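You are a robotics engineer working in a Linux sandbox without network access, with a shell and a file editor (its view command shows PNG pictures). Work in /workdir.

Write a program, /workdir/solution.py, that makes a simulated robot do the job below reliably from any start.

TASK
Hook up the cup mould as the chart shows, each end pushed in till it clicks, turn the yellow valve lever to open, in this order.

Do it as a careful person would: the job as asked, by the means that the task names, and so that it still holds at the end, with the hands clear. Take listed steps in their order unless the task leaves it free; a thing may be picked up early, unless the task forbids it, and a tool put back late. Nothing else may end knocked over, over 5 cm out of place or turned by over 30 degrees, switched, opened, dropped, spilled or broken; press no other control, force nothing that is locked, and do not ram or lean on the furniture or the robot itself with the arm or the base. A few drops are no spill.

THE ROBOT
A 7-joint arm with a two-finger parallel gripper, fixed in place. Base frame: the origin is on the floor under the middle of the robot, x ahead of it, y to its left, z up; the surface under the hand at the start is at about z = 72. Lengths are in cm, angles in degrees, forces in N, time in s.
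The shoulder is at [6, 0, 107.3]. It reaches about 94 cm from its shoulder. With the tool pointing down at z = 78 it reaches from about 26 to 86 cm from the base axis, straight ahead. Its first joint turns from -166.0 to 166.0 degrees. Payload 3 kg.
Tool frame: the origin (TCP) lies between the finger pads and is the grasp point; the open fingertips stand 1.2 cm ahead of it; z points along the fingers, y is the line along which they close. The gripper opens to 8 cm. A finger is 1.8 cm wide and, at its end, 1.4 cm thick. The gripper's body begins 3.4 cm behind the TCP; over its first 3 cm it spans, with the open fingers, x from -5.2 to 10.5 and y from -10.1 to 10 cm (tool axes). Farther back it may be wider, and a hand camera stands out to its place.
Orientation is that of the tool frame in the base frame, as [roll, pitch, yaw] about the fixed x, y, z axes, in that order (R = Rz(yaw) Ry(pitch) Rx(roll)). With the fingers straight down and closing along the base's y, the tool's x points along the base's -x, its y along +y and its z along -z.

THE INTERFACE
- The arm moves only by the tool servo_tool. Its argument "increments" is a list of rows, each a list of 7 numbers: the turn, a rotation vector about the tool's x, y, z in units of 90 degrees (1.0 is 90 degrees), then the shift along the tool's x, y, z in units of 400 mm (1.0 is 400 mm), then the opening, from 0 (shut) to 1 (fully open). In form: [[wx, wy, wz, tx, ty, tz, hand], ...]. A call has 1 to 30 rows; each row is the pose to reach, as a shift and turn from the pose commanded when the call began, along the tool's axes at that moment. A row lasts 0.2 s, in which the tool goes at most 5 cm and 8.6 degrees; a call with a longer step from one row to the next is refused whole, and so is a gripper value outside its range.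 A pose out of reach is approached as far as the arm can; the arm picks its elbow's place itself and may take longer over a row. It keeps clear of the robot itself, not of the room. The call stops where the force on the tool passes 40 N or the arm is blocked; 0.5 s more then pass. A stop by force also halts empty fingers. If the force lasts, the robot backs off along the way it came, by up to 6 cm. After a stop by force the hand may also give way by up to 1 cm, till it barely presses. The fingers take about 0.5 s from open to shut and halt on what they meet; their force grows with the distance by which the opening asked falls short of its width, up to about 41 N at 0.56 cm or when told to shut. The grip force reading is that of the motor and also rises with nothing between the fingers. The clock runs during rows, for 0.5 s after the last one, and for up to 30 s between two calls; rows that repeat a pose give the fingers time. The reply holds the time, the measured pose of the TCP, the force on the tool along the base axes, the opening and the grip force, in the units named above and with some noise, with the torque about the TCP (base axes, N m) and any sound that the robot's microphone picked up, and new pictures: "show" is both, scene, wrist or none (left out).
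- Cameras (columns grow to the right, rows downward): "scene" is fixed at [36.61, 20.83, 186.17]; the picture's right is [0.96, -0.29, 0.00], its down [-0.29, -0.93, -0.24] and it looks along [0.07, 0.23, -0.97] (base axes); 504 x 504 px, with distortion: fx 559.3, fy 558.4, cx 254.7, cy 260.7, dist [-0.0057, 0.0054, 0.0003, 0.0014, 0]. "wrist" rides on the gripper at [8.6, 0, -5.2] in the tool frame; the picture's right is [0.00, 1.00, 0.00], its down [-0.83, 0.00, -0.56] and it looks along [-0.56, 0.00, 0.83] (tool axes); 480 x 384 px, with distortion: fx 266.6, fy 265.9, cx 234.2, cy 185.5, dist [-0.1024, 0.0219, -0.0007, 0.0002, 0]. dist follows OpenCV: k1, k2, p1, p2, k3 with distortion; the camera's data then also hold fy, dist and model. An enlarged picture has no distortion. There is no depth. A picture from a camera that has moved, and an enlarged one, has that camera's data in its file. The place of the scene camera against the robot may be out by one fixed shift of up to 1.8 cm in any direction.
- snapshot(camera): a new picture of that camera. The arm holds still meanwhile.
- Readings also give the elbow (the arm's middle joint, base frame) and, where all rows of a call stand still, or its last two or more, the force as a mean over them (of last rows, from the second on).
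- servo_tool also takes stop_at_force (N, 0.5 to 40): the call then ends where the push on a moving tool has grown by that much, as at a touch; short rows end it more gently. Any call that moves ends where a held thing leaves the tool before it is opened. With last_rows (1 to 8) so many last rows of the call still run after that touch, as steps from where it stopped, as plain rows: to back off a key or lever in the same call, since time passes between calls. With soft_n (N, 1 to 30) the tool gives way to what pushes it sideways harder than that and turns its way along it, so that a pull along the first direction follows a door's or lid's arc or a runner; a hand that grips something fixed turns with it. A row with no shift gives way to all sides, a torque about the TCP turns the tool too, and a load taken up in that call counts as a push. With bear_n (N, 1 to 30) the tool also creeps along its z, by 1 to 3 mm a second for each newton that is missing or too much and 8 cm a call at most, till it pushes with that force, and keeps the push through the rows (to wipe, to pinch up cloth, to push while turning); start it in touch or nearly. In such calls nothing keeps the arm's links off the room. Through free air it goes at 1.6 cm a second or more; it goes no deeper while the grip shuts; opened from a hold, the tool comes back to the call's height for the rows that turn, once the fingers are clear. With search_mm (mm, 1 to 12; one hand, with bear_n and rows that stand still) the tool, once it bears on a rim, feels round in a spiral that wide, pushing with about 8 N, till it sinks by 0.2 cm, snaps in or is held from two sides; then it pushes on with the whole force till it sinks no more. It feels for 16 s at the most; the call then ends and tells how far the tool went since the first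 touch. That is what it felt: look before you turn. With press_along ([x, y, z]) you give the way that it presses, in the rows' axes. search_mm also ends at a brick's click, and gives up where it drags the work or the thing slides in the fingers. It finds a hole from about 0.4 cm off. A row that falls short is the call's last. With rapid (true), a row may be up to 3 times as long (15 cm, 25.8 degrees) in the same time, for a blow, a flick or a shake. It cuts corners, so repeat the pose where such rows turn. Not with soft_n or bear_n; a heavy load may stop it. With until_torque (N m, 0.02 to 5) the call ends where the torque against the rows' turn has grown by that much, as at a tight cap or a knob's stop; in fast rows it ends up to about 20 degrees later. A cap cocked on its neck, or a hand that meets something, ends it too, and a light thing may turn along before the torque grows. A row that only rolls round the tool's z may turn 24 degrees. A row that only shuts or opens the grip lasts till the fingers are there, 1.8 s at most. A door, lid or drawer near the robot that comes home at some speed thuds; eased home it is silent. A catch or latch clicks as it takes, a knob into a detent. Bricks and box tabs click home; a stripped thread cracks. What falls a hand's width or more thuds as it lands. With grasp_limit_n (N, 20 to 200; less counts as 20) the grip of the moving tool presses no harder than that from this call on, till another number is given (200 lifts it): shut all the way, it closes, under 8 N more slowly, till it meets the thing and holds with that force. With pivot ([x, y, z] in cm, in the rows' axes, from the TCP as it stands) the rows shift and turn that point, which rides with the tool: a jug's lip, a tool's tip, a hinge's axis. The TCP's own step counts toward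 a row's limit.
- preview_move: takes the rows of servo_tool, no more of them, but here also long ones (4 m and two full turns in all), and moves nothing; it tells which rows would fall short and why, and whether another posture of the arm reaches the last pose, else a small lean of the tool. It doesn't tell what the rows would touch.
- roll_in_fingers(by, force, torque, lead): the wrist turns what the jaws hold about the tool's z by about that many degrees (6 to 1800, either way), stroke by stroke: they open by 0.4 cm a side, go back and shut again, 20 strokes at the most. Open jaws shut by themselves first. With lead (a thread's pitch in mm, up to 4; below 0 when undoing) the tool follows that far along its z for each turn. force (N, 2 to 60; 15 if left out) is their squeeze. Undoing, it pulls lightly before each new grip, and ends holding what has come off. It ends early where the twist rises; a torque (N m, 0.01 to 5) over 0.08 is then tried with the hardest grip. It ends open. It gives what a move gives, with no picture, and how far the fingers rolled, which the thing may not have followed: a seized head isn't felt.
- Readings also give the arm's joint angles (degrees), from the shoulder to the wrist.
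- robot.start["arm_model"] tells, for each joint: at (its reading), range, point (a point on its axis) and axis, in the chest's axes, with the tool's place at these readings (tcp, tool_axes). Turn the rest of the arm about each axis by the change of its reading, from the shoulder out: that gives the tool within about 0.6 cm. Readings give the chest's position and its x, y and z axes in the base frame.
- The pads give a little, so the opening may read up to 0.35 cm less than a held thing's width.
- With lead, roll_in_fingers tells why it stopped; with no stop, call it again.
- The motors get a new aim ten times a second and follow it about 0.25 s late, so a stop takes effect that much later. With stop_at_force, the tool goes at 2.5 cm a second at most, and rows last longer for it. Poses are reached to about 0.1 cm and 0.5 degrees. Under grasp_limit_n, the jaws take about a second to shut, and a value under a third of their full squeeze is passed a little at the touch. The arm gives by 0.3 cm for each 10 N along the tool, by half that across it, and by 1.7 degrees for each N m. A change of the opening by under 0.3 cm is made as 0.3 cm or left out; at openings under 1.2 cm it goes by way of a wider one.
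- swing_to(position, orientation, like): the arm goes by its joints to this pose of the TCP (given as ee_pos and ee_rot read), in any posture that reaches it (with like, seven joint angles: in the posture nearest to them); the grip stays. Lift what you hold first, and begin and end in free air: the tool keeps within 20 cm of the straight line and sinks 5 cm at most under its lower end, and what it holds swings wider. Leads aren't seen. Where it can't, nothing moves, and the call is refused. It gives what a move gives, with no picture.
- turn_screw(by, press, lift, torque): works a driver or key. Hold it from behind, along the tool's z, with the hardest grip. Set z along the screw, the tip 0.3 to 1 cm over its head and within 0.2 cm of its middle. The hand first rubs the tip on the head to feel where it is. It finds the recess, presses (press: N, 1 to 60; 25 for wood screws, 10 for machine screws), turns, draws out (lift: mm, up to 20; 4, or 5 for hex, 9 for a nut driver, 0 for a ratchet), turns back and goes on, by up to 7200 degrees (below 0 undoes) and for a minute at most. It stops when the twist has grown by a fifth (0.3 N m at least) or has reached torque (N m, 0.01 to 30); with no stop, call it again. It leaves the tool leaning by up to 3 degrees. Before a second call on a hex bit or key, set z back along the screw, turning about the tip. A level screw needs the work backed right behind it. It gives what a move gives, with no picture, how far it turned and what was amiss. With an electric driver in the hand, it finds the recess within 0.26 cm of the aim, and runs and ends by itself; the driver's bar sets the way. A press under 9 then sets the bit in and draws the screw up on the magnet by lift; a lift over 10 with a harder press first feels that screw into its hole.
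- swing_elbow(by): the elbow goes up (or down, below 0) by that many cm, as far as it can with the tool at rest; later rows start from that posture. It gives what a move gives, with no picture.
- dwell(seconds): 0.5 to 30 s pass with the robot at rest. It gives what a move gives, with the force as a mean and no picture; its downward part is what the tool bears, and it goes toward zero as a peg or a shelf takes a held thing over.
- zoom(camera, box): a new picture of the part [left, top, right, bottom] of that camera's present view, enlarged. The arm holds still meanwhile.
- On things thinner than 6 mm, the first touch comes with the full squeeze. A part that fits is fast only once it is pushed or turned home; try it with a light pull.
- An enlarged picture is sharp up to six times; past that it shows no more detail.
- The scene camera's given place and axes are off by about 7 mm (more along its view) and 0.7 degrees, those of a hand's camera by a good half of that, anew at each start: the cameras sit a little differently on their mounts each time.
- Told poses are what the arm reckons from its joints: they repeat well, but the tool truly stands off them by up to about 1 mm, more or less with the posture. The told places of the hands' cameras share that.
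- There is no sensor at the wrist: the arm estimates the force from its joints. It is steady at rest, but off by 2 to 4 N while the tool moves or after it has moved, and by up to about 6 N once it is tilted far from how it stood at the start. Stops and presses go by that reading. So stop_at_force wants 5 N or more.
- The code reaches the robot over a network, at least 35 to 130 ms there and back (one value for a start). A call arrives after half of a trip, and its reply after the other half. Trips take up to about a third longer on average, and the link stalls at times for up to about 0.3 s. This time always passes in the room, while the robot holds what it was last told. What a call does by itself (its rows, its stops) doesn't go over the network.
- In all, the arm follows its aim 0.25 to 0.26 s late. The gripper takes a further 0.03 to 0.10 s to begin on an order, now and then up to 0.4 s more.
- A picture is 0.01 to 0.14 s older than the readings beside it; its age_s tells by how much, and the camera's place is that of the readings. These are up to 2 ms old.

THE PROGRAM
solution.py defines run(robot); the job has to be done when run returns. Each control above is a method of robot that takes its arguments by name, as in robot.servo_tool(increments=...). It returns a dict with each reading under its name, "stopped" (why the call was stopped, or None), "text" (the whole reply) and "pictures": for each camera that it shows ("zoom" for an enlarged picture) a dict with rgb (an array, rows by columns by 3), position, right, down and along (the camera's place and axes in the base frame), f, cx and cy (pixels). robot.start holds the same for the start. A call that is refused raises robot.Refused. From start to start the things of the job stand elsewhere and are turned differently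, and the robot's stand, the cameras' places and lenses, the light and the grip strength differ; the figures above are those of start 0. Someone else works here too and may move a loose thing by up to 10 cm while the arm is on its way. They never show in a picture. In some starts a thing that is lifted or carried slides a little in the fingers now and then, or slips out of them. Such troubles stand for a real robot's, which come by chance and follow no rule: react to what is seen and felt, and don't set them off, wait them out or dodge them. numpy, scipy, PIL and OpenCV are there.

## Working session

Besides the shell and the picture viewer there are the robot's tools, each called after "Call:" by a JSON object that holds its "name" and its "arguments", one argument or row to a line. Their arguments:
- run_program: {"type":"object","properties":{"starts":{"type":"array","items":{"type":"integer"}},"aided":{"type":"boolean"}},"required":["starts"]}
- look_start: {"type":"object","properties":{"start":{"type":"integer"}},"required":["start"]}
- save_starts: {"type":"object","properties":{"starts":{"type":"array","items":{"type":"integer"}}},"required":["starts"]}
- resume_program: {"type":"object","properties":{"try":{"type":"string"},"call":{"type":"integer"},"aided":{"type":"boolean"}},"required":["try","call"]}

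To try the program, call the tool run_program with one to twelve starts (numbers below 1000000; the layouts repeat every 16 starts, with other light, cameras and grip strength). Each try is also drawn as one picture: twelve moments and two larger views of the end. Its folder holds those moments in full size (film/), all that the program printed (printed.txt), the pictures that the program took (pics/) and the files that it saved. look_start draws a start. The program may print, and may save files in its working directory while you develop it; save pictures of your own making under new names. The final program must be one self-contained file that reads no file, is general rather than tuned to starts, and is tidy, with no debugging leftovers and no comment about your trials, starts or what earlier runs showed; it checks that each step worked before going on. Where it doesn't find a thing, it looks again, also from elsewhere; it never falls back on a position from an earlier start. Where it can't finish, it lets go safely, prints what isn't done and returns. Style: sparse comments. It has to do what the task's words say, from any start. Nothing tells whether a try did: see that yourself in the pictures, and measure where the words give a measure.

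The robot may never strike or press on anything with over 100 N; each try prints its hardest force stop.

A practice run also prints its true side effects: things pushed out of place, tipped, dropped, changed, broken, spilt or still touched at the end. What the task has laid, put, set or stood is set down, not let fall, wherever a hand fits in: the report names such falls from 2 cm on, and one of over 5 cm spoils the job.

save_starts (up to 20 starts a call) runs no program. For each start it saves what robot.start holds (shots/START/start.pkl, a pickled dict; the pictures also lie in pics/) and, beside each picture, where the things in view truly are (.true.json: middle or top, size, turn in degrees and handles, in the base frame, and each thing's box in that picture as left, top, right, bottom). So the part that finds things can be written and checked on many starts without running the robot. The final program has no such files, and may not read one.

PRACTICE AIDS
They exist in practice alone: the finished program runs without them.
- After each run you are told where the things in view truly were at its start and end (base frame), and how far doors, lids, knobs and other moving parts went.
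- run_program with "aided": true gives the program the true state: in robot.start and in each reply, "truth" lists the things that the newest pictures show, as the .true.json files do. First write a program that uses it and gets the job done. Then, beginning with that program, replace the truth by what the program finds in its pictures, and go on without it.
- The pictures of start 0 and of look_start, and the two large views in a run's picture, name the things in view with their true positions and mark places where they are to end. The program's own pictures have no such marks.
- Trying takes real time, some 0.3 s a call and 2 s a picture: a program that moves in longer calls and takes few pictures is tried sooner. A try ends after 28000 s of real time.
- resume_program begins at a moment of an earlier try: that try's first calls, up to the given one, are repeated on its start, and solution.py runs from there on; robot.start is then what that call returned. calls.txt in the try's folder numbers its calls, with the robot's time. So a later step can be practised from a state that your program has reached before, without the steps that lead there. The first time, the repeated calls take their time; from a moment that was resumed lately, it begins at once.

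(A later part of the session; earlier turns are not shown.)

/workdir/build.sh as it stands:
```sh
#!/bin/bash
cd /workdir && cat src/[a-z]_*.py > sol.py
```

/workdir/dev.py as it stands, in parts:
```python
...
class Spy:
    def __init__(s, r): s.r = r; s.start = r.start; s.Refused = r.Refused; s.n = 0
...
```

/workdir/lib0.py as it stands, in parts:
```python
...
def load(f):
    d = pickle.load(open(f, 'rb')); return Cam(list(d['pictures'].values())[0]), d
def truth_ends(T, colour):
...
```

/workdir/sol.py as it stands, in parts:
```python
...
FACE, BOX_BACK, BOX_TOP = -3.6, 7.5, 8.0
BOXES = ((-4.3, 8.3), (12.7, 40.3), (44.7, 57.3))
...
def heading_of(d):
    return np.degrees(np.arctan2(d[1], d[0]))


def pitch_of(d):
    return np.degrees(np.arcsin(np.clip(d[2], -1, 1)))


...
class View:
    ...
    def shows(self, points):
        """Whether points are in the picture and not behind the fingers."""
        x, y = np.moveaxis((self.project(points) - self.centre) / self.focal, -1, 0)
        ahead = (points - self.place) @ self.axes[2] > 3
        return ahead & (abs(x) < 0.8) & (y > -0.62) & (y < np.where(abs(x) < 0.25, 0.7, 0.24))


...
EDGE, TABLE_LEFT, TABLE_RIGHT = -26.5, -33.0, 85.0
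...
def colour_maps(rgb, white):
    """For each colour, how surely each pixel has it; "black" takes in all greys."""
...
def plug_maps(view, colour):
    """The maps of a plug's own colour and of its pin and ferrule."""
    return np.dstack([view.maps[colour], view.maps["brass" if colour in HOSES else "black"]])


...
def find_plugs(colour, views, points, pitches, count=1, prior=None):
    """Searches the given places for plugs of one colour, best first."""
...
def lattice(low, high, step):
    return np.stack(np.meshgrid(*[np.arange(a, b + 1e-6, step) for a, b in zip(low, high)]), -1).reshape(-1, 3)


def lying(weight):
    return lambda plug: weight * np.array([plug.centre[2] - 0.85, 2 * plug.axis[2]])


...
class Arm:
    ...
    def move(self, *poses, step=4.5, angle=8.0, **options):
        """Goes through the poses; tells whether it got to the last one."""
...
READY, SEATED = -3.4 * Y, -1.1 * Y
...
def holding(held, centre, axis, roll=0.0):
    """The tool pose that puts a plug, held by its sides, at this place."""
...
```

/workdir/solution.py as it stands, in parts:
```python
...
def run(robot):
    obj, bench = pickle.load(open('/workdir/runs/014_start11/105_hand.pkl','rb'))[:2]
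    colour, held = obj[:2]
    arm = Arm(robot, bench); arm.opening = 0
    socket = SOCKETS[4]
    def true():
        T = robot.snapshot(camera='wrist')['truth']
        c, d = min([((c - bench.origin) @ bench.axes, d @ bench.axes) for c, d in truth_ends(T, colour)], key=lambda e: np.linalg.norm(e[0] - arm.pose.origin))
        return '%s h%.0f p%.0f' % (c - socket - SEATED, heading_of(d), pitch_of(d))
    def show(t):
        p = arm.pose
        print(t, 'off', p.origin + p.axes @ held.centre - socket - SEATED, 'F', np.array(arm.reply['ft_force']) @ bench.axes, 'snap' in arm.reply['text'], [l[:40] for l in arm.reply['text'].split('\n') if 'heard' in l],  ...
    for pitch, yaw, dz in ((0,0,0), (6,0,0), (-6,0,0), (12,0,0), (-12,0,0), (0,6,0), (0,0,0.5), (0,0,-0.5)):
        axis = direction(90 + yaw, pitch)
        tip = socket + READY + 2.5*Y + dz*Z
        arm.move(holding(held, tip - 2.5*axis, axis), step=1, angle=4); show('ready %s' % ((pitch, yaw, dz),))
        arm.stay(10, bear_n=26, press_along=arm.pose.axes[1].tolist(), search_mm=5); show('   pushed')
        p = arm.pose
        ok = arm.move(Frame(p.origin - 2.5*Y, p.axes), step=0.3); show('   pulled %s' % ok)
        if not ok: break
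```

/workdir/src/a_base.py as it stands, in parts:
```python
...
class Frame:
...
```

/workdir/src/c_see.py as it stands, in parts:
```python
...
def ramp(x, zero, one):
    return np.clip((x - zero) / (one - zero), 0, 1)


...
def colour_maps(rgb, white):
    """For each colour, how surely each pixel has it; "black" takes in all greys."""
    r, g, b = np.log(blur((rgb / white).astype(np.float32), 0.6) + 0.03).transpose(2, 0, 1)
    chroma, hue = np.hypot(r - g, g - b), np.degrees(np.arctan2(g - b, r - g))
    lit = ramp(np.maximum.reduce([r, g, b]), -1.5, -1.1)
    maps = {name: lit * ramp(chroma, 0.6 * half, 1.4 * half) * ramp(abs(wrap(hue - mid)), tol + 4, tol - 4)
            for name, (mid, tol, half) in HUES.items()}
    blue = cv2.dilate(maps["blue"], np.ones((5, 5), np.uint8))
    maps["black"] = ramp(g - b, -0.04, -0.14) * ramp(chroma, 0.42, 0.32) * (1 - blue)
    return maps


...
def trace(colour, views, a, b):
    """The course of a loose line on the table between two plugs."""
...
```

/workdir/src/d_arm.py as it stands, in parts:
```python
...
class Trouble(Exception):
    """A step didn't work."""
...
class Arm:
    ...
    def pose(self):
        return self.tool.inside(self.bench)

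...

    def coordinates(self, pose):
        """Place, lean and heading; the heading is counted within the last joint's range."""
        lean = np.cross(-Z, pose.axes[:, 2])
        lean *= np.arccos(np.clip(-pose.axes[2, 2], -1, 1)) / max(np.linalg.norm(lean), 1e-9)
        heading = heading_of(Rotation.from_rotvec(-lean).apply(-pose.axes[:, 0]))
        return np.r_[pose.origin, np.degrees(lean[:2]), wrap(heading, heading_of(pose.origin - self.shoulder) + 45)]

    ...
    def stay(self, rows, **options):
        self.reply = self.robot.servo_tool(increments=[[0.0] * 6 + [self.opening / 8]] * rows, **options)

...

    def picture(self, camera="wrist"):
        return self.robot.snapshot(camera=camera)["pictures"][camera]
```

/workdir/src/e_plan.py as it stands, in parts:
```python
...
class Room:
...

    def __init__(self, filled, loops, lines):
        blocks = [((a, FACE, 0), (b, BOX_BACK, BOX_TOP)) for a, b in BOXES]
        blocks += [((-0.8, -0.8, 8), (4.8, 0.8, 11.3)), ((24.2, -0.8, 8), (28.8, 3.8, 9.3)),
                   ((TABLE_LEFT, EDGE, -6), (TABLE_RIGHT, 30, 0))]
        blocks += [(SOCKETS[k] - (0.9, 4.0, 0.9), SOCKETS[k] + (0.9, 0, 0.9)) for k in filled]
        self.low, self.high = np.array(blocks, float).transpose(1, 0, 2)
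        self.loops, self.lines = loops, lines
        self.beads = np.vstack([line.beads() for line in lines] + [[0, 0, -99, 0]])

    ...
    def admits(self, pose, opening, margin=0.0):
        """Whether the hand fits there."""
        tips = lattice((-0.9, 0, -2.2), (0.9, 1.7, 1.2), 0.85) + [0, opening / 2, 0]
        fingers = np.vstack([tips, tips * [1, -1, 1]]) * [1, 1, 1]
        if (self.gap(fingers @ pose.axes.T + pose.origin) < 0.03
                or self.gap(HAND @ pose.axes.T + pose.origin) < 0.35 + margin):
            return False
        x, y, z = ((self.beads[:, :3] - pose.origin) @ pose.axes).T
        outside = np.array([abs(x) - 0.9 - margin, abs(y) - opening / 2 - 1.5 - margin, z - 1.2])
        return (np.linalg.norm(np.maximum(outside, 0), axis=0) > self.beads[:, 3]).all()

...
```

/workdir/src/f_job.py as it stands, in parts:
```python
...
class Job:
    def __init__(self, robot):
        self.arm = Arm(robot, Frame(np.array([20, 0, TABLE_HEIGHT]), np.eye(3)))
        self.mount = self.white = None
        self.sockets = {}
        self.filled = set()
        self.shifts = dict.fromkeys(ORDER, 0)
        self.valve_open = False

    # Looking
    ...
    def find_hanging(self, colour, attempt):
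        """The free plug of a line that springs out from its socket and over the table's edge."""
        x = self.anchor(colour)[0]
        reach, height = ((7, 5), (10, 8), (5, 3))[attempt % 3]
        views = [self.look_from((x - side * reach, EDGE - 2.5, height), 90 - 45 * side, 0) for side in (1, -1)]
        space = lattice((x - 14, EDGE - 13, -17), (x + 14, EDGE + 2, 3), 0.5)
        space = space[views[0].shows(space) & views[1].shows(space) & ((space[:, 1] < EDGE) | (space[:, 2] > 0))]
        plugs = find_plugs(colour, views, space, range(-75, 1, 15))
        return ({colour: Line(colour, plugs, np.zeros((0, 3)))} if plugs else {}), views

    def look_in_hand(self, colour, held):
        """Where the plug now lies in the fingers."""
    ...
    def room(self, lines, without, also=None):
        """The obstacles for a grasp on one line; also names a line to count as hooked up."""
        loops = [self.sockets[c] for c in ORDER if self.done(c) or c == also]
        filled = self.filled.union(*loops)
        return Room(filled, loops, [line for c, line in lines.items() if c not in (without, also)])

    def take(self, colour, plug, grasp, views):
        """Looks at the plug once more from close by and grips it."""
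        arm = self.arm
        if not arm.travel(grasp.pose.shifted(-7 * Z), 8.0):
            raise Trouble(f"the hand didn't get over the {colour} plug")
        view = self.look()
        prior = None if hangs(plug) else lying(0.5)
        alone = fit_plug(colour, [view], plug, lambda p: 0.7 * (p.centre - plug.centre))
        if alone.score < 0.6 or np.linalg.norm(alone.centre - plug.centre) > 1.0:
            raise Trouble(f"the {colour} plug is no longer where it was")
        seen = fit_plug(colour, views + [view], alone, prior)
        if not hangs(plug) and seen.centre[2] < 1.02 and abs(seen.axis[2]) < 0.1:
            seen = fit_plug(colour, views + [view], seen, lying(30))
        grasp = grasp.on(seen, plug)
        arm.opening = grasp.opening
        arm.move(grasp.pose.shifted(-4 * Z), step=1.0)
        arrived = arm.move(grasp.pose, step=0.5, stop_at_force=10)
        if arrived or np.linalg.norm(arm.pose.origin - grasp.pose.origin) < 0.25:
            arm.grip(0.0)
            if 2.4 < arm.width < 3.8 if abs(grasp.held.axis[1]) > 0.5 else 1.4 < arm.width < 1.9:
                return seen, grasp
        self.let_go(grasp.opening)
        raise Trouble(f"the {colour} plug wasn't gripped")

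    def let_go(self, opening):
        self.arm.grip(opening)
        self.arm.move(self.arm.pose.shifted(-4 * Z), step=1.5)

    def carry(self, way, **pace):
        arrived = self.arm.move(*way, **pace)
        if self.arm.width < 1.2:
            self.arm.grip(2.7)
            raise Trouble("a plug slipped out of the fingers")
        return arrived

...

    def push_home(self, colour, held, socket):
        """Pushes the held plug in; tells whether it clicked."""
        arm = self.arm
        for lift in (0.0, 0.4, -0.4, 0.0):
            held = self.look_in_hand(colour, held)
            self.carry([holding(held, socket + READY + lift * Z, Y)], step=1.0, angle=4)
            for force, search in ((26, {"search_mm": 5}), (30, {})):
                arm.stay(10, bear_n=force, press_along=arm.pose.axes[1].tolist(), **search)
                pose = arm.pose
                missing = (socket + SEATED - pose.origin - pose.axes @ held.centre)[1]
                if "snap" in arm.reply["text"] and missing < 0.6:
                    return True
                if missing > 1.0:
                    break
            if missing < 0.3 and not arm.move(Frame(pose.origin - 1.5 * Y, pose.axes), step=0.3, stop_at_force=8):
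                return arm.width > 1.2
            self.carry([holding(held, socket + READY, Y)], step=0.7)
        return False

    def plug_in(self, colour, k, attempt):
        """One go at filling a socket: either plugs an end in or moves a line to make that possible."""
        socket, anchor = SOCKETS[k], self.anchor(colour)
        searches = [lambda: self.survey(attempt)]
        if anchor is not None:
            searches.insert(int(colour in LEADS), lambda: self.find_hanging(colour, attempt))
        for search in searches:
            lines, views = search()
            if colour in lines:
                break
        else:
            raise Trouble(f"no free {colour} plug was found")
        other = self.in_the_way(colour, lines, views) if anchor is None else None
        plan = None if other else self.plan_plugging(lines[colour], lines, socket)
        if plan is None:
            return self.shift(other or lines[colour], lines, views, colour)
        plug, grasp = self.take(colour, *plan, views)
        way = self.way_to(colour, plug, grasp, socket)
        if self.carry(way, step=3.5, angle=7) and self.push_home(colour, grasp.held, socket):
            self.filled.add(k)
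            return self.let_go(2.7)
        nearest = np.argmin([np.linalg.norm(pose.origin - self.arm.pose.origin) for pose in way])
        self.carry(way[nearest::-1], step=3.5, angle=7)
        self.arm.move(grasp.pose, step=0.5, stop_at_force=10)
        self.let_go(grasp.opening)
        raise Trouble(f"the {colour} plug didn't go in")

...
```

Call:
{"name": "resume_program", "arguments": {
  "try": "014_start11",
  "call": 105,
  "aided": true
}}

```text
start 11: the program ran to its end; ended at 322 s after 48 calls; force stops 0; side effects: hk red line b is still touched; picture: runs/017_start11/film.png
truly, at the start (base frame, cm): red hose middle [26.8, 59.8, 72.5]; red coupling middle [15.9, 72.5, 72.8], turned 103.0 degrees; red coupling middle [37.8, 47.0, 72.8], turned -45.0 degrees; blue hose middle [24.8, 52.0, 72.5]; blue coupling middle [13.5, 63.8, 72.8], turned -157.0 degrees; blue coupling middle [36.2, 40.3, 72.8], turned -92.0 degrees; black hose middle [44.2, 49.2, 72.6]; black coupling middle [34.6, 58.4, 72.8], turned -43.0 degrees; black coupling middle [53.8, 40.0, 72.8], turned 136.0 degrees; green lead middle [59.8, 26.6, 72.5]; green plug middle [49.2, 36.2, 72.8], turned 37.0 degrees; green plug middle [70.4, 17.1, 72.8], turned 56.0 degrees; orange lead middle [61.1, 19.9, 72.4]; orange plug middle [47.5, 30.5, 72.8], turned 49.0 degrees; orange plug middle [74.7, 9.2, 72.8], turned 58.0 degrees; yellow valve lever middle [37.3, 68.9, 82.1], turned to 0.0 degrees (shut 0.0, open 90.0)
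truly, at the end (base frame, cm): red hose middle [36.0, 50.5, 77.7]; red coupling middle [36.0, 63.5, 78.0], turned -149.0 degrees; red coupling middle [47.4, 48.1, 78.1], turned 44.0 degrees; blue hose middle [24.8, 52.0, 72.5]; blue coupling middle [13.5, 63.8, 72.8], turned -157.0 degrees; blue coupling middle [36.2, 40.3, 72.8], turned -92.0 degrees; black hose middle [41.5, 42.5, 75.1]; black coupling middle [46.2, 53.3, 77.9], turned -82.0 degrees; black coupling middle [45.8, 31.6, 72.9], turned -135.0 degrees; green lead middle [55.2, 25.6, 72.5]; green plug middle [68.1, 19.4, 72.8], turned 133.0 degrees; orange lead middle [60.9, 19.5, 72.4]; orange plug middle [46.2, 28.6, 72.8], turned 56.0 degrees; orange plug middle [74.7, 9.2, 72.8], turned 112.0 degrees; yellow valve lever middle [37.3, 68.9, 82.1], turned to 0.0 degrees (shut 0.0, open 90.0)
truly, parts that move: yellow valve lever turns from 0 (shut) to 90 (open) degrees: 0 at the start, 0 to 0 on the way, 0 at the end
ready (0, 0, 0) off [-0.   -2.27  0.02] F [-1.13 -0.28  0.2 ] False [] [ 0.03 -2.13 -0.06] h92 p-5
   pushed off [ 0.02 -0.6   0.2 ] F [ 0.07 -3.18  2.  ] False [] [ 0.1  -0.5   0.14] h90 p-3
   pulled True off [-0.04 -3.02  0.18] F [-1.41 -0.   -0.8 ] False [] [-0.04 -2.9   0.14] h92 p-2
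ready (6, 0, 0) off [ 0.1  -2.31 -0.28] F [-1.06 -0.78 -0.6 ] False [] [ 0.1  -2.2  -0.36] h92 p2
   pushed off [ 0.01 -0.62 -0.02] F [ 0.5  -4.03  0.5 ] False [] [ 0.03 -0.57 -0.06] h90 p3
   pulled True off [ 0.04 -3.03 -0.08] F [-1.34  0.35 -0.1 ] False [] [ 0.03 -2.97 -0.16] h90 p3
ready (-6, 0, 0) off [-0.03 -2.29  0.23] F [-0.92  1.2  -1.2 ] False [] [-0.04 -2.2   0.14] h92 p-10
   pushed off [ 0.04 -0.79  0.35] F [-1.84  0.14 -1.9 ] False [] [ 0.03 -0.71  0.34] h94 p-8
   pulled True off [ 0.07 -3.26  0.31] F [-0.14  0.99 -0.2 ] False [] [ 0.1  -3.19  0.24] h90 p-10
ready (12, 0, 0) off [-0.02 -2.22 -0.49] F [-0.71 -0.28  0.1 ] False [] [ 0.03 -2.13 -0.56] h90 p10
   pushed off [ 0.   -0.82 -0.13] F [-0.71 -1.13  0.2 ] False [] [ 0.03 -0.71 -0.16] h90 p8
   pulled True off [ 0.   -3.24 -0.22] F [-0.5   0.78 -1.3 ] False [] [ 0.03 -3.12 -0.26] h90 p5
ready (-12, 0, 0) off [-0.03 -2.25  0.6 ] F [-0.    0.85 -0.2 ] False [] [-0.04 -2.2   0.54] h92 p-15
   pushed off [ 0.03 -1.14  0.92] F [-0.85 -3.68 -0.8 ] False [] [ 0.1  -1.06  0.84] h90 p-21
   pulled True off [ 0.04 -3.51  0.89] F [-1.06  1.06 -1.8 ] False [] [ 0.1  -3.47  0.74] h90 p-21
ready (0, 6, 0) off [ 0.28 -2.3  -0.06] F [-0.35  3.04  0.3 ] False [] [ 0.24 -2.2  -0.16] h97 p-5
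   pushed off [ 0.25 -0.77  0.24] F [ 0.07 -1.48 -0.3 ] False [] [ 0.31 -0.71  0.14] h97 p-5
   pulled True off [ 0.26 -3.25  0.22] F [-0.71  1.13  0.5 ] False [] [ 0.24 -3.19  0.14] h97 p-5
ready (0, 0, 0.5) off [-0.01 -2.25  0.51] F [-0.78  1.2  -0.6 ] False [] [-0.04 -2.2   0.44] h94 p-3
   pushed off [ 0.02 -0.63  0.25] F [-0.78 -1.91 -1.1 ] False [] [ 0.03 -0.57  0.14] h92 p-5
   pulled True off [-0.01 -3.11  0.24] F [-1.7  -0.57 -1.  ] False [] [-0.04 -3.04  0.14] h94 p-5
ready (0, 0, -0.5) off [ 0.01 -2.25 -0.54] F [-2.69 -1.41 -0.8 ] False [] [ 0.03 -2.13 -0.56] h92 p-2
   pushed off [ 0.06 -0.55  0.22] F [-0.07 -3.04  1.5 ] False [] [ 0.1  -0.5   0.14] h90 p-3
   pulled True off [ 0.09 -2.96  0.16] F [-1.06  0.78 -1.2 ] False [] [ 0.1  -2.9   0.14] h94 p-3
```

```bash
cd /workdir && python - <<'EOF'
s=open('solution.py').read()
i=s.index("    for pitch, yaw")
s=s[:i]+'''    arm.move(holding(held, socket + READY + 0.1*Z, Y), step=1, angle=4); show('ready')
    for y in (-1.2, -0.9, -0.6, -0.4, -0.2, 0, 0.2, 0.4, 0.6):
        ok = arm.move(holding(held, socket + SEATED + y*Y + 0.1*Z, Y), step=0.3); show('y %.1f %s' % (y, ok))
        if not ok or 'snap' in arm.reply['text']: break
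    print(arm.reply['text'])
    p = arm.pose
    ok = arm.move(Frame(p.origin - 2.5*Y, p.axes), step=0.3); show('   pulled %s' % ok)
'''
open('solution.py','w').write(s)
EOF
```

```text
(no output)
```

Call:
{"name": "resume_program", "arguments": {
  "try": "014_start11",
  "call": 105,
  "aided": true
}}

```text
start 11: the program ran to its end; ended at 242 s after 14 calls; force stops 0; side effects: hk red line b is still touched; picture: runs/018_start11/film.png
truly, at the start (base frame, cm): red hose middle [26.8, 59.8, 72.5]; red coupling middle [15.9, 72.5, 72.8], turned 103.0 degrees; red coupling middle [37.8, 47.0, 72.8], turned -45.0 degrees; blue hose middle [24.8, 52.0, 72.5]; blue coupling middle [13.5, 63.8, 72.8], turned -157.0 degrees; blue coupling middle [36.2, 40.3, 72.8], turned -92.0 degrees; black hose middle [44.2, 49.2, 72.6]; black coupling middle [34.6, 58.4, 72.8], turned -43.0 degrees; black coupling middle [53.8, 40.0, 72.8], turned 136.0 degrees; green lead middle [59.8, 26.6, 72.5]; green plug middle [49.2, 36.2, 72.8], turned 37.0 degrees; green plug middle [70.4, 17.1, 72.8], turned 56.0 degrees; orange lead middle [61.1, 19.9, 72.4]; orange plug middle [47.5, 30.5, 72.8], turned 49.0 degrees; orange plug middle [74.7, 9.2, 72.8], turned 58.0 degrees; yellow valve lever middle [37.3, 68.9, 82.1], turned to 0.0 degrees (shut 0.0, open 90.0)
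truly, at the end (base frame, cm): red hose middle [36.2, 50.7, 77.4]; red coupling middle [36.0, 63.5, 78.0], turned -141.0 degrees; red coupling middle [47.9, 48.7, 77.6], turned 30.0 degrees; blue hose middle [24.8, 52.0, 72.5]; blue coupling middle [13.5, 63.8, 72.8], turned -157.0 degrees; blue coupling middle [36.2, 40.3, 72.8], turned -92.0 degrees; black hose middle [41.5, 42.4, 75.4]; black coupling middle [46.2, 53.3, 77.9], turned -81.0 degrees; black coupling middle [45.8, 31.6, 73.0], turned -115.0 degrees; green lead middle [55.2, 25.6, 72.5]; green plug middle [42.4, 31.8, 72.8], turned -112.0 degrees; green plug middle [68.1, 19.4, 72.8], turned 135.0 degrees; orange lead middle [60.9, 19.5, 72.4]; orange plug middle [46.2, 28.6, 72.8], turned -105.0 degrees; orange plug middle [74.7, 9.2, 72.8], turned 112.0 degrees; yellow valve lever middle [37.3, 68.9, 82.1], turned to 0.0 degrees (shut 0.0, open 90.0)
truly, parts that move: yellow valve lever turns from 0 (shut) to 90 (open) degrees: 0 at the start, 0 to 0 on the way, 0 at the end
ready off [ 0.02 -2.27  0.11] F [-0.28 -0.28 -0.7 ] False [] [ 0.03 -2.13  0.04] h92 p-5
y -1.2 True off [ 0.   -1.24  0.2 ] F [ 1.56 -4.24  3.1 ] False [] [ 0.03 -1.14  0.14] h92 p-2
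y -0.9 True off [-0.02 -0.89  0.19] F [ 0.35 -2.9   2.7 ] False [] [ 0.1  -0.78  0.14] h88 p-2
y -0.6 True off [ 0.02 -0.8   0.21] F [ 0.78 -9.55  5.  ] False [] [ 0.03 -0.71  0.14] h90 p-3
y -0.4 True off [ 0.01 -0.63  0.2 ] F [  1.56 -18.38   8.1 ] False [] [ 0.03 -0.57  0.14] h90 p-3
y -0.2 True off [ 0.01 -0.12  0.11] F [  2.13 -17.11   8.5 ] True ['heard: snap'] [ 0.03 -0.    0.04] h92 p-2
clock: 239.4
ee_pos: [48.89, 49.72, 78.53]
ee_rot: [-180.0, -22.1, 44.9]
ft_force: [-10.6, -13.6, 8.5]
wrist_torque: [0.29, -0.31, 0.05]
gripper_width: 1.58
grip_force: 40.2
joint angles: [-14.8, 82.3, 71.2, 108.7, -108.0, 56.0, -123.6]
elbow: [38.59, -0.61, 108.9]
joints allow a turn about the tool's z of: [240.0, -80.0]
chest position: [-0.03, -0.05, 107.3]
chest axes: [[1.0, 0.0, 0.0004], [0.0, 1.0, 0.0005], [-0.0004, -0.0005, 1.0]]
heard: snap
   pulled True off [ 0.02 -2.23 -0.31] F [ 1.34  0.21 -1.  ] False ['heard: pop'] [ 0.03 -2.13 -0.36] h92 p-2
```

```bash
cd /workdir && cat > tmp/t_miss.py <<'EOF'
import sys, pickle; sys.path.insert(0,'/workdir')
import sol; from sol import *
np.set_printoptions(precision=2, suppress=True, linewidth=200)
(lines, views, white), bench, *_ = pickle.load(open(sys.argv[1],'rb'))
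colour = sys.argv[2]
for v in views: v.maps = colour_maps(v.rgb, white)
table = lattice((TABLE_LEFT + 1, EDGE, 0.85), (TABLE_RIGHT - 1, 6, 0.85), 0.4)
table = table[(table[:, 1] < FACE - 0.8) | (table[:, 0] < BOXES[0][0] - 3) | (table[:, 0] > BOXES[2][1] + 3)]
f = sol.fit_plug
def fit(c, v, g, p=None):
    r = f(c, v, g, p); print(g.centre, heading_of(g.axis), '->', r.centre, round(heading_of(r.axis)), round(r.score,2)); return r
sol.fit_plug = fit
sol.find_plugs(colour, views, table, [0], 2, lying(1.5))
cv2.imwrite('tmp/o.png', np.vstack([np.hstack([v.rgb[...,::-1] for v in views]), np.hstack([np.dstack([plug_maps(v, colour)[...,1], 0*v.maps['red'], plug_maps(v, colour)[...,0]])*255 for v in views]).astype(np.uint8)]))
EOF
python tmp/t_miss.py runs/014_start11/033_survey.pkl orange
```

```text
[ 36.5  -20.15   0.85] -170.0 -> [ 36.55 -19.97   0.78] -173 0.79
[ 71.1  -15.65   0.85] 10.0 -> [ 70.83 -15.77   0.82] 7 0.51
[ 40.23 -18.31   0.85] 40.0 -> [ 41.11 -19.88   0.78] 6 0.39
```

View /workdir/tmp/o.png

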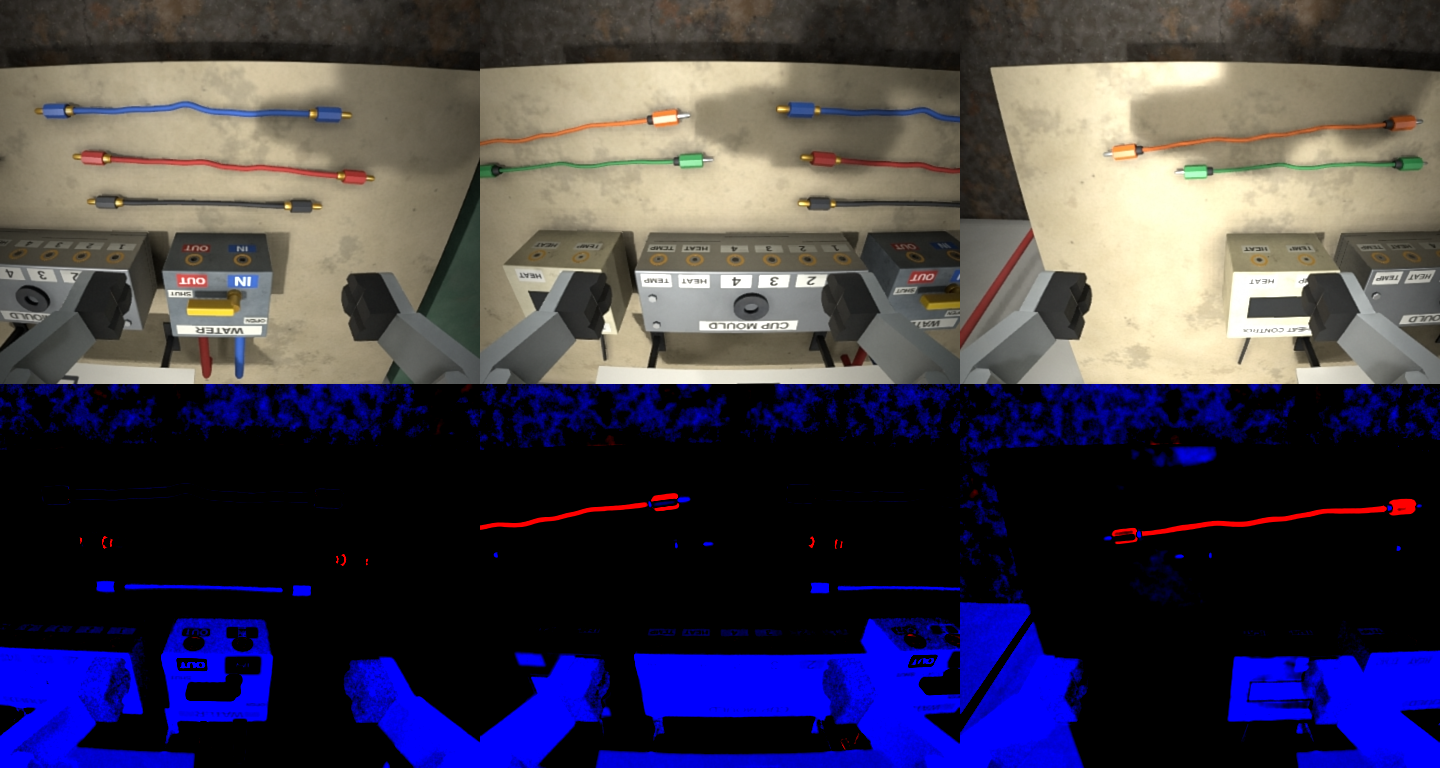

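```bash
cd /workdir && python - <<'EOF'
import re
def sub(path, a, b):
    s = open(path).read(); assert s.count(a) == 1, (path, a, s.count(a)); open(path, 'w').write(s.replace(a, b))
sub('src/c_see.py', '''    blue = cv2.dilate(''', '''    # Orange turns yellow where it is overexposed.
    maps["orange"] = np.maximum(maps["orange"], (rgb[..., 0] > 248) * ramp(chroma, 0.12, 0.25) * (abs(hue - 60) < 55))
    blue = cv2.dilate(''')
sub('src/e_plan.py', "[1, -1, 1]]) * [1, 1, 1]", "[1, -1, 1]])")
sub('src/e_plan.py', '''    def __init__(self, filled, loops, lines):''', '''    def __init__(self, filled, loops, lines, failed):''')
sub('src/e_plan.py', '''self.loops, self.lines = loops, lines''', '''self.loops, self.lines, self.failed = loops, lines, failed''')
sub('src/e_plan.py', '''        tips = lattice(''', '''        if any(np.linalg.norm(off.origin) < 0.7 and np.trace(off.axes) > 2.99 for off in map(pose.inside, self.failed)):
            return False
        tips = lattice(''')
sub('src/f_job.py', '''if c not in (without, also)])''', '''if c not in (without, also)], self.failed)''')
sub('src/f_job.py', '''        self.valve_open = False
''', '''        self.failed = []
        self.valve_open = False
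''')
sub('src/f_job.py', '''        self.let_go(grasp.opening)
        raise Trouble(f"the {colour} plug wasn't gripped")''', '''        self.failed.append(grasp.pose)
        self.let_go(grasp.opening)
        raise Trouble(f"the {colour} plug wasn't gripped")''')
s = open('src/f_job.py').read()
i, j = s.index('    def push_home('), s.index('    def plug_in(')
s = s[:i] + '''    def push_home(self, colour, held, socket):
        """Pushes the held plug in; tells whether it clicked."""
        arm = self.arm

        def missing():
            return (socket + SEATED - arm.pose.origin - arm.pose.axes @ held.centre)[1]

        self.look_in_hand(colour, held)
        for attempt in range(3):
            if attempt:
                held = self.look_in_hand(colour, held)
            self.carry([holding(held, socket + READY, Y)], step=1.0, angle=4)
            arm.stay(10, bear_n=30, search_mm=6, press_along=arm.pose.axes[1].tolist())
            if not arm.heard("snap") and missing() < 1.3:
                arm.move(Frame(arm.pose.origin + (missing() + 1.2) * Y, arm.pose.axes), step=0.12, stop_at_force=32)
            if arm.heard("snap"):
                return True
            self.carry([holding(held, socket + READY, Y)], step=0.7)
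        return False

''' + s[j:]
s = s.replace('''            return self.let_go(2.7)
''', '''            self.let_go(2.7)
            return self.arm.raise_elbow()
''')
s = s.replace('''        plugs = find_plugs(colour, views, space, range(-75, 1, 15))
''', '''        plugs = [plug for plug in find_plugs(colour, views, space, range(-75, 1, 15), 2)
                 if cKDTree(space).query(plug.centre)[0] < 1.5 and plug.axis[1] < 0.1][:1]
''')
open('src/f_job.py', 'w').write(s)
sub('src/d_arm.py', '''    def coordinates(self''', '''    def heard(self, sound):
        return any(line.startswith("heard") and sound in line for line in self.reply["text"].splitlines())

    def coordinates(self''')
sub('src/d_arm.py', '''    def picture(self''', '''    def raise_elbow(self):
        if abs(self.reply["joint angles"][2]) > 35:
            self.reply = self.robot.swing_elbow(by=50)

    def picture(self''')
EOF
./build.sh; python tmp/t_miss.py runs/014_start11/033_survey.pkl orange
cat > solution.py <<'EOF'
import sys; sys.path.insert(0,'/workdir')
from dev import run
EOF
```

```text
[ 71.1  -15.65   0.85] 10.0 -> [ 70.83 -15.76   0.82] 7 0.62
[ 36.5  -20.15   0.85] -170.0 -> [ 36.55 -19.97   0.78] -173 0.8
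[ 40.23 -18.31   0.85] 40.0 -> [ 41.11 -19.88   0.78] 6 0.39
```

Call:
{"name": "run_program", "arguments": {
  "starts": [11,0],
  "aided": true
}}

```text
start 11: the program ran to its end; ended at 226 s after 114 calls; force stops 0; side effects: none; picture: runs/019_start11/film.png
truly, at the start (base frame, cm): red hose middle [26.8, 59.8, 72.5]; red coupling middle [15.9, 72.5, 72.8], turned 103.0 degrees; red coupling middle [37.8, 47.0, 72.8], turned -45.0 degrees; blue hose middle [24.8, 52.0, 72.5]; blue coupling middle [13.5, 63.8, 72.8], turned -157.0 degrees; blue coupling middle [36.2, 40.3, 72.8], turned -92.0 degrees; black hose middle [44.2, 49.2, 72.6]; black coupling middle [34.6, 58.4, 72.8], turned -43.0 degrees; black coupling middle [53.8, 40.0, 72.8], turned 136.0 degrees; green lead middle [59.8, 26.6, 72.5]; green plug middle [49.2, 36.2, 72.8], turned 37.0 degrees; green plug middle [70.4, 17.1, 72.8], turned 56.0 degrees; orange lead middle [61.1, 19.9, 72.4]; orange plug middle [47.5, 30.5, 72.8], turned 49.0 degrees; orange plug middle [74.7, 9.2, 72.8], turned 58.0 degrees; yellow valve lever middle [37.3, 68.9, 82.1], turned to 0.0 degrees (shut 0.0, open 90.0)
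truly, at the end (base frame, cm): red hose middle [37.1, 51.3, 77.7]; red coupling middle [36.0, 63.6, 78.0], turned 145.0 degrees; red coupling middle [49.4, 50.2, 78.0], turned -36.0 degrees; blue hose middle [24.8, 52.0, 72.5]; blue coupling middle [13.5, 63.8, 72.8], turned -157.0 degrees; blue coupling middle [36.2, 40.3, 72.8], turned -92.0 degrees; black hose middle [44.3, 45.1, 77.4]; black coupling middle [46.2, 53.3, 78.0], turned -143.0 degrees; black coupling middle [52.6, 47.0, 78.0], turned 121.0 degrees; green lead middle [59.8, 26.6, 72.5]; green plug middle [49.2, 36.2, 72.8], turned 37.0 degrees; green plug middle [70.4, 17.1, 72.8], turned 56.0 degrees; orange lead middle [61.1, 19.9, 72.4]; orange plug middle [47.5, 30.5, 72.8], turned 49.0 degrees; orange plug middle [74.7, 9.2, 72.8], turned 58.0 degrees; yellow valve lever middle [37.3, 68.9, 82.1], turned to 0.0 degrees (shut 0.0, open 90.0)
truly, parts that move: yellow valve lever turns from 0 (shut) to 90 (open) degrees: 0 at the start, 0 to 0 on the way, 0 at the end
again: no free black plug was found
stopped: 50 is not a number from -40 to 40
not hooked up: blue, green, orange
the valve isn't open

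start 0: the program ran to its end; ended at 124 s after 66 calls; force stops 0; side effects: none; picture: runs/019_start0/film.png
truly, at the start (base frame, cm): red hose middle [33.3, 64.4, 72.5]; red coupling middle [21.8, 76.6, 72.8], turned 106.0 degrees; red coupling middle [44.9, 52.2, 72.8], turned -42.0 degrees; blue hose middle [22.8, 53.6, 72.5]; blue coupling middle [10.1, 63.8, 72.8], turned -150.0 degrees; blue coupling middle [35.6, 43.5, 72.8], turned -84.0 degrees; black hose middle [43.3, 49.8, 72.6]; black coupling middle [33.1, 58.3, 72.8], turned -39.0 degrees; black coupling middle [53.5, 41.3, 72.8], turned 140.0 degrees; green lead middle [57.0, 28.8, 72.5]; green plug middle [47.7, 39.6, 72.8], turned 30.0 degrees; green plug middle [66.3, 18.0, 72.8], turned 49.0 degrees; orange lead middle [57.6, 20.0, 72.4]; orange plug middle [46.2, 33.1, 72.8], turned 38.0 degrees; orange plug middle [69.0, 7.0, 72.8], turned 47.0 degrees; yellow valve lever middle [37.3, 68.9, 82.1], turned to 0.0 degrees (shut 0.0, open 90.0)
truly, at the end (base frame, cm): red hose middle [33.3, 64.4, 72.5]; red coupling middle [21.8, 76.6, 72.8], turned 106.0 degrees; red coupling middle [44.9, 52.2, 72.8], turned -42.0 degrees; blue hose middle [22.8, 53.6, 72.5]; blue coupling middle [10.1, 63.8, 72.8], turned -150.0 degrees; blue coupling middle [35.6, 43.5, 72.8], turned -84.0 degrees; black hose middle [44.2, 45.1, 77.7]; black coupling middle [46.2, 53.4, 78.0], turned -116.0 degrees; black coupling middle [52.6, 47.0, 78.0], turned 56.0 degrees; green lead middle [57.0, 28.8, 72.5]; green plug middle [47.7, 39.6, 72.8], turned 30.0 degrees; green plug middle [66.3, 18.0, 72.8], turned 49.0 degrees; orange lead middle [57.6, 20.0, 72.4]; orange plug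 middle [46.2, 33.1, 72.8], turned 38.0 degrees; orange plug middle [69.0, 7.0, 72.8], turned 47.0 degrees; yellow valve lever middle [37.3, 68.9, 82.1], turned to 0.0 degrees (shut 0.0, open 90.0)
truly, parts that move: yellow valve lever turns from 0 (shut) to 90 (open) degrees: 0 at the start, 0 to 0 on the way, 0 at the end
stopped: 50 is not a number from -40 to 40
not hooked up: red, blue, green, orange
the valve isn't open
```

```bash
cd /workdir && sed -i 's/by=50/by=40/' src/d_arm.py && ./build.sh && cut -c1-230 runs/019_start11/log.txt | sed -n 5,30p; ls runs/019_start11/*hanging.pkl; cat > tmp/t_hang.py <<'EOF'
import sys, pickle; sys.path.insert(0,'/workdir')
import sol; from sol import *
from lib0 import truth_ends
np.set_printoptions(precision=2, suppress=True, linewidth=200)
(lines, views, white), bench, truth, *_ = pickle.load(open(sys.argv[1],'rb'))
colour = sys.argv[2]; x = float(sys.argv[3])
for v in views: v.maps = colour_maps(v.rgb, white)
if truth:
    for c, d in truth_ends(truth, colour): print('true', (c - bench.origin) @ bench.axes, d @ bench.axes)
space = lattice((x - 14, EDGE - 13, -17), (x + 14, EDGE + 2, 3), 0.5)
space = space[views[0].shows(space) & views[1].shows(space) & ((space[:, 1] < EDGE) | (space[:, 2] > 0))]
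f = sol.fit_plug
def fit(c, v, g, p=None):
    r = f(c, v, g, p); print(g.centre, heading_of(g.axis), '->', r.centre, round(heading_of(r.axis)), round(pitch_of(r.axis)), round(r.score,2)); return r
sol.fit_plug = fit
sol.find_plugs(colour, views, space, range(-75, 1, 15), 2)
cv2.imwrite('tmp/o.png', np.vstack([np.hstack([v.rgb[...,::-1] for v in views]), np.hstack([np.dstack([plug_maps(v, colour)[...,1], 0*v.maps['red'], plug_maps(v, colour)[...,0]])*255 for v in views]).astype(np.uint8)]))
EOF
python tmp/t_hang.py $(ls runs/019_start11/*hanging.pkl | head -1) black 19.5
```

```text
#33 t52 survey black (18,-9,0.8|-1|2.5) (-9,-9,0.8|180|2.2); red (-15,-13,0.8|175|3.7) (18,-15,0.8|-4|3.5); blue (-11,-21,0.8|179|3.5) (22,-21,0.8|-1|3.4); green (62,-13,0.8|4|3.5) (34,-15,0.8|-177|3.4); orange (37,-20,0.8|-174|2.
  #39 took black [-9.08 -8.48  0.85] h180 p-0 s0.77 ERR mm [-1  0  0] deg 1 held [-1.    0.    0.03] tool z [-0.02  0.   -1.  ] w 1.58 q [60, 62, 21, 77, -24, 44, -47]
  #42 in hand [ 0.18  0.02 -0.07] [ 0.   -0.    0.04] s0.83 fit ERR mm [1 0 0] deg 2 | prior ERR mm [-1  0  1] deg 1
   #44 servo_tool {'bear_n': 30, 'search_mm': 6} stopped in row 10: it sank and bears again, or is held from two sides; the commanded pose is now the measured  ['heard: snap'] F [-1.2, 1.1, -1.2] w 1.58 q [45, 44, 8, 100, -10, 36,
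  #44 push black 19.5 True off [ 0.04  0.07 -0.03]
#51 t89 hanging 
#57 t99 survey red (-15,-13,0.8|175|3.5) (18,-15,0.8|-3|3.0); blue (-11,-21,0.8|179|3.5) (22,-21,0.8|-1|2.9); green (62,-13,0.8|2|3.5) (34,-15,0.8|-177|3.1); orange (71,-16,0.8|8|3.1) (37,-20,0.8|-173|2.9)
  TROUBLE in plug_in no free black plug was found
#61 t107 hanging black (20,-30,-1.8|-90|3.1) [ 19.59 -29.74  -1.83] h-90 p-33 s3.11ERR mm [0 1 0] deg 2
  #67 took black [ 19.56 -29.75  -1.85] h-90 p-33 s0.87 ERR mm [0 1 0] deg 2 held [0.93 0.   0.37] tool z [-0.    0.19 -0.98] w 1.58 q [74, 37, -22, 146, -40, -16, 53]
  #70 in hand [0.09 0.   0.15] [ 0.03  0.01 -0.07] s0.84 fit ERR mm [0 0 0] deg 5 | prior ERR mm [-1  0 -1] deg 0
   #72 servo_tool {'bear_n': 30, 'search_mm': 6} stopped in row 10: it sank and bears again, or is held from two sides; the commanded pose is now the measured  ['heard: snap'] F [-1.2, -3.4, 2.0] w 1.58 q [11, 47, 30, 109, -69, 17
  #72 push black 28.5 True off [ 0.03 -0.2   0.08]
#81 t150 survey red (18,-15,0.8|-4|3.7) (-15,-13,0.8|176|3.7); blue (22,-21,0.8|-1|3.5) (-11,-21,0.8|179|3.5); green (62,-13,0.8|3|3.4) (34,-15,0.8|-177|3.1); orange (71,-16,0.8|8|3.3) (37,-20,0.8|-173|2.9)
  #87 took red [-15.47 -12.69   0.85] h176 p-0 s0.89 ERR mm [ 0 -1  0] deg 0 held [-0.98  0.    0.21] tool z [-0.2   0.02 -0.98] w 1.58 q [48, 68, 40, 82, -44, 39, -31]
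  #90 in hand [-0.2  0.   0.1] [-0.01  0.   -0.06] s0.95 fit ERR mm [-1  1  1] deg 2 | prior ERR mm [1 1 0] deg 5
   #92 servo_tool {'bear_n': 30, 'search_mm': 6} stopped in row 10: it sank and bears again, or is held from two sides; the commanded pose is now the measured  ['heard: snap'] F [-2.3, -1.8, 3.7] w 1.58 q [40, 51, 29, 95, -43, 37,
  #92 push red 5.0 True off [ 0.04 -0.05  0.02]
#99 t188 hanging red (5,-33,-8.0|-89|4.0) [  5.13 -33.41  -7.95] h-89 p-58 s4.01ERR mm [0 1 0] deg 2
  #105 took red [  5.13 -33.41  -7.97] h-90 p-58 s1.00 ERR mm [0 1 0] deg 2 held [0.93 0.   0.37] tool z [-0.01  0.59 -0.81] w 1.58 q [2, 84, 51, 140, -155, 72, 116]
  #108 in hand [-0.05  0.02  0.11] [ 0.02  0.02 -0.06] s0.94 fit ERR mm [-1  0  1] deg 4 | prior ERR mm [ 0 -1  0] deg 0
   #110 servo_tool {'bear_n': 30, 'search_mm': 6} stopped in row 10: it sank and bears again, or is held from two sides; the commanded pose is now the measured  ['heard: snap'] F [-2.8, 0.4, -0.7] w 1.58 q [-14, 81, 70, 108, -105,
  #110 push red 24.0 True off [ 0.03 -0.1   0.01]
runs/019_start11/051_hanging.pkl
runs/019_start11/061_hanging.pkl
runs/019_start11/099_hanging.pkl
true [19.58 -4.77  6.05] [-0.  1.  0.]
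true [ 19.59 -29.8   -1.85] [ 0.   -0.86 -0.52]
[ 20.04 -29.71  -2.71] -80.00000000000003 -> [ 19.54 -29.75  -1.78] -90 -33 0.0
[ 17.36 -29.55  -4.26] -160.00000000000003 -> [ 17.33 -29.07  -3.92] -179 -53 0.0
[ 22.21 -29.54  -4.71] -10.000000000000002 -> [ 19.53 -29.78  -1.92] 7 -52 0.0
```

View /workdir/tmp/o.png

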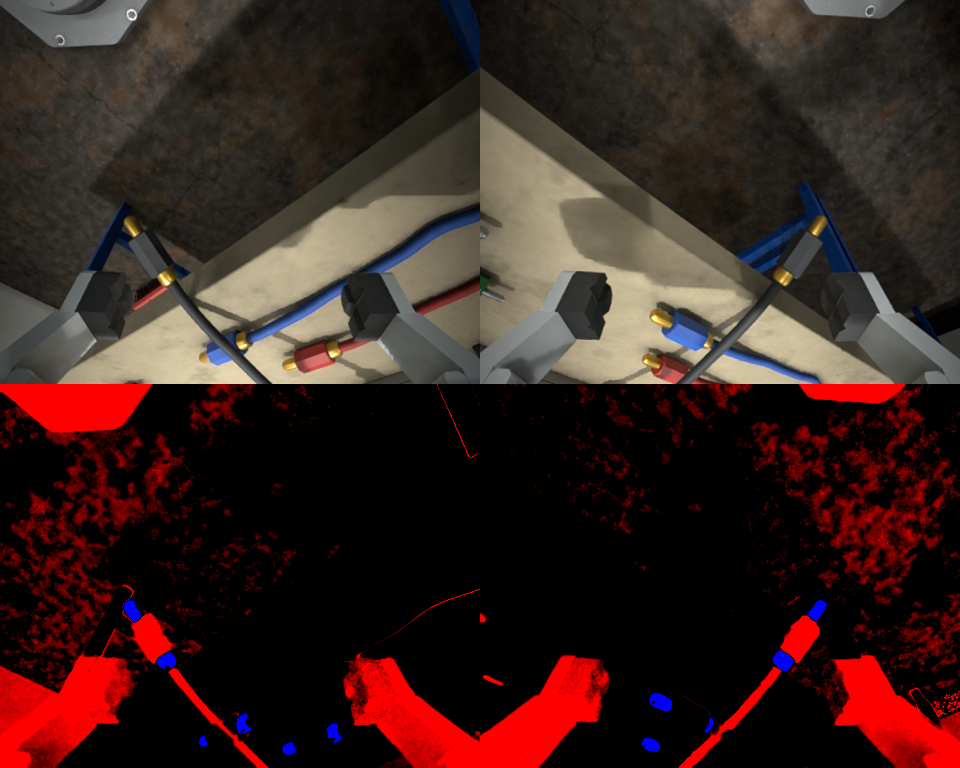

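```bash
cd /workdir && python - <<'EOF'
def sub(path, a, b):
    s = open(path).read(); assert s.count(a) == 1, (path, a, s.count(a)); open(path, 'w').write(s.replace(a, b))
sub('src/f_job.py', "((7, 5), (10, 8), (5, 3))", "((3, 6), (6, 11), (0, 8))")
sub('src/f_job.py', "EDGE - 2.5, height", "EDGE - 4, height")
EOF
./build.sh
cat > sub.py <<'EOF'
def sub(path, a, b):
    path = '/workdir/' + path
    s = open(path).read(); assert s.count(a) == 1, (path, a, s.count(a)); open(path, 'w').write(s.replace(a, b))
def between(path, a, b, new):
    path = '/workdir/' + path
    s = open(path).read(); i = s.index(a); j = s.index(b, i) if b else len(s); open(path, 'w').write(s[:i] + new + s[j:])
EOF
cat > brief.sh <<'EOF'
#!/bin/bash
# condensed log
for d in "$@"; do echo "== $d"; grep -v -e "in hand" -e "it sank and bears.*snap" -e "^  seat" -e "TROUBLE in plug_in .*gripped" -e preview $d/log.txt | sed -E 's/\|[0-9]\.[0-9]\)/)/g; s/,0\.[89]\|/|/g; s/ tool z \[[^]]*\]//; s/the commanded pose[^[]*//; s/the force on the tool changed by as much as was asked/F/; s/ +/ /g' | cut -c1-${W:-210}; done
EOF
chmod +x brief.sh
```

```text
(no output)
```

Call:
{"name": "run_program", "arguments": {
  "starts": [11,0],
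  "aided": true
}}

```text
start 11: the program ran to its end; ended at 471 s after 243 calls; force stops 0; side effects: none; picture: runs/020_start11/film.png
truly, at the start (base frame, cm): red hose middle [26.8, 59.8, 72.5]; red coupling middle [15.9, 72.5, 72.8], turned 103.0 degrees; red coupling middle [37.8, 47.0, 72.8], turned -45.0 degrees; blue hose middle [24.8, 52.0, 72.5]; blue coupling middle [13.5, 63.8, 72.8], turned -157.0 degrees; blue coupling middle [36.2, 40.3, 72.8], turned -92.0 degrees; black hose middle [44.2, 49.2, 72.6]; black coupling middle [34.6, 58.4, 72.8], turned -43.0 degrees; black coupling middle [53.8, 40.0, 72.8], turned 136.0 degrees; green lead middle [59.8, 26.6, 72.5]; green plug middle [49.2, 36.2, 72.8], turned 37.0 degrees; green plug middle [70.4, 17.1, 72.8], turned 56.0 degrees; orange lead middle [61.1, 19.9, 72.4]; orange plug middle [47.5, 30.5, 72.8], turned 49.0 degrees; orange plug middle [74.7, 9.2, 72.8], turned 58.0 degrees; yellow valve lever middle [37.3, 68.9, 82.1], turned to 0.0 degrees (shut 0.0, open 90.0)
truly, at the end (base frame, cm): red hose middle [37.1, 51.3, 77.5]; red coupling middle [36.0, 63.6, 78.0], turned 145.0 degrees; red coupling middle [49.4, 50.2, 78.0], turned -24.0 degrees; blue hose middle [31.7, 56.3, 77.8]; blue coupling middle [31.7, 67.8, 78.0], turned 173.0 degrees; blue coupling middle [43.0, 56.5, 78.0], turned 52.0 degrees; black hose middle [44.3, 45.2, 77.2]; black coupling middle [46.2, 53.3, 78.0], turned -165.0 degrees; black coupling middle [52.6, 47.0, 77.9], turned -121.0 degrees; green lead middle [57.5, 31.2, 76.9]; green plug middle [66.3, 33.2, 78.0], turned -25.0 degrees; green plug middle [59.3, 40.2, 78.0], turned 135.0 degrees; orange lead middle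 [57.9, 30.6, 77.1]; orange plug middle [56.1, 43.4, 78.0], turned 134.0 degrees; orange plug middle [70.6, 28.9, 78.0], turned -116.0 degrees; yellow valve lever middle [37.3, 72.0, 82.1], turned to 90.0 degrees (shut 0.0, open 90.0)
truly, parts that move: yellow valve lever turns from 0 (shut) to 90 (open) degrees: 0 at the start, 0 to 90 on the way, 90 at the end
all hooked up and the valve is open

start 0: the program ran to its end; ended at 478 s after 244 calls; force stops 0; side effects: none; picture: runs/020_start0/film.png
truly, at the start (base frame, cm): red hose middle [33.3, 64.4, 72.5]; red coupling middle [21.8, 76.6, 72.8], turned 106.0 degrees; red coupling middle [44.9, 52.2, 72.8], turned -42.0 degrees; blue hose middle [22.8, 53.6, 72.5]; blue coupling middle [10.1, 63.8, 72.8], turned -150.0 degrees; blue coupling middle [35.6, 43.5, 72.8], turned -84.0 degrees; black hose middle [43.3, 49.8, 72.6]; black coupling middle [33.1, 58.3, 72.8], turned -39.0 degrees; black coupling middle [53.5, 41.3, 72.8], turned 140.0 degrees; green lead middle [57.0, 28.8, 72.5]; green plug middle [47.7, 39.6, 72.8], turned 30.0 degrees; green plug middle [66.3, 18.0, 72.8], turned 49.0 degrees; orange lead middle [57.6, 20.0, 72.4]; orange plug middle [46.2, 33.1, 72.8], turned 38.0 degrees; orange plug middle [69.0, 7.0, 72.8], turned 47.0 degrees; yellow valve lever middle [37.3, 68.9, 82.1], turned to 0.0 degrees (shut 0.0, open 90.0)
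truly, at the end (base frame, cm): red hose middle [37.1, 51.3, 77.6]; red coupling middle [36.0, 63.6, 78.0], turned -156.0 degrees; red coupling middle [49.4, 50.2, 78.0], turned -20.0 degrees; blue hose middle [31.7, 56.3, 77.8]; blue coupling middle [31.7, 67.8, 78.0], turned 155.0 degrees; blue coupling middle [43.0, 56.5, 78.0], turned 37.0 degrees; black hose middle [44.3, 45.1, 77.4]; black coupling middle [46.2, 53.4, 78.0], turned -174.0 degrees; black coupling middle [52.6, 47.0, 78.0], turned -64.0 degrees; green lead middle [57.5, 31.3, 77.0]; green plug middle [59.3, 40.2, 78.0], turned 135.0 degrees; green plug middle [66.3, 33.1, 78.0], turned -23.0 degrees; orange lead middle [57.9, 30.6, 77.3]; orange plug middle [56.1, 43.4, 78.0], turned 134.0 degrees; orange plug middle [70.6, 28.9, 78.0], turned 26.0 degrees; yellow valve lever middle [37.3, 72.0, 82.1], turned to 90.0 degrees (shut 0.0, open 90.0)
truly, parts that move: yellow valve lever turns from 0 (shut) to 90 (open) degrees: 0 at the start, 0 to 90 on the way, 90 at the end
all hooked up and the valve is open
```

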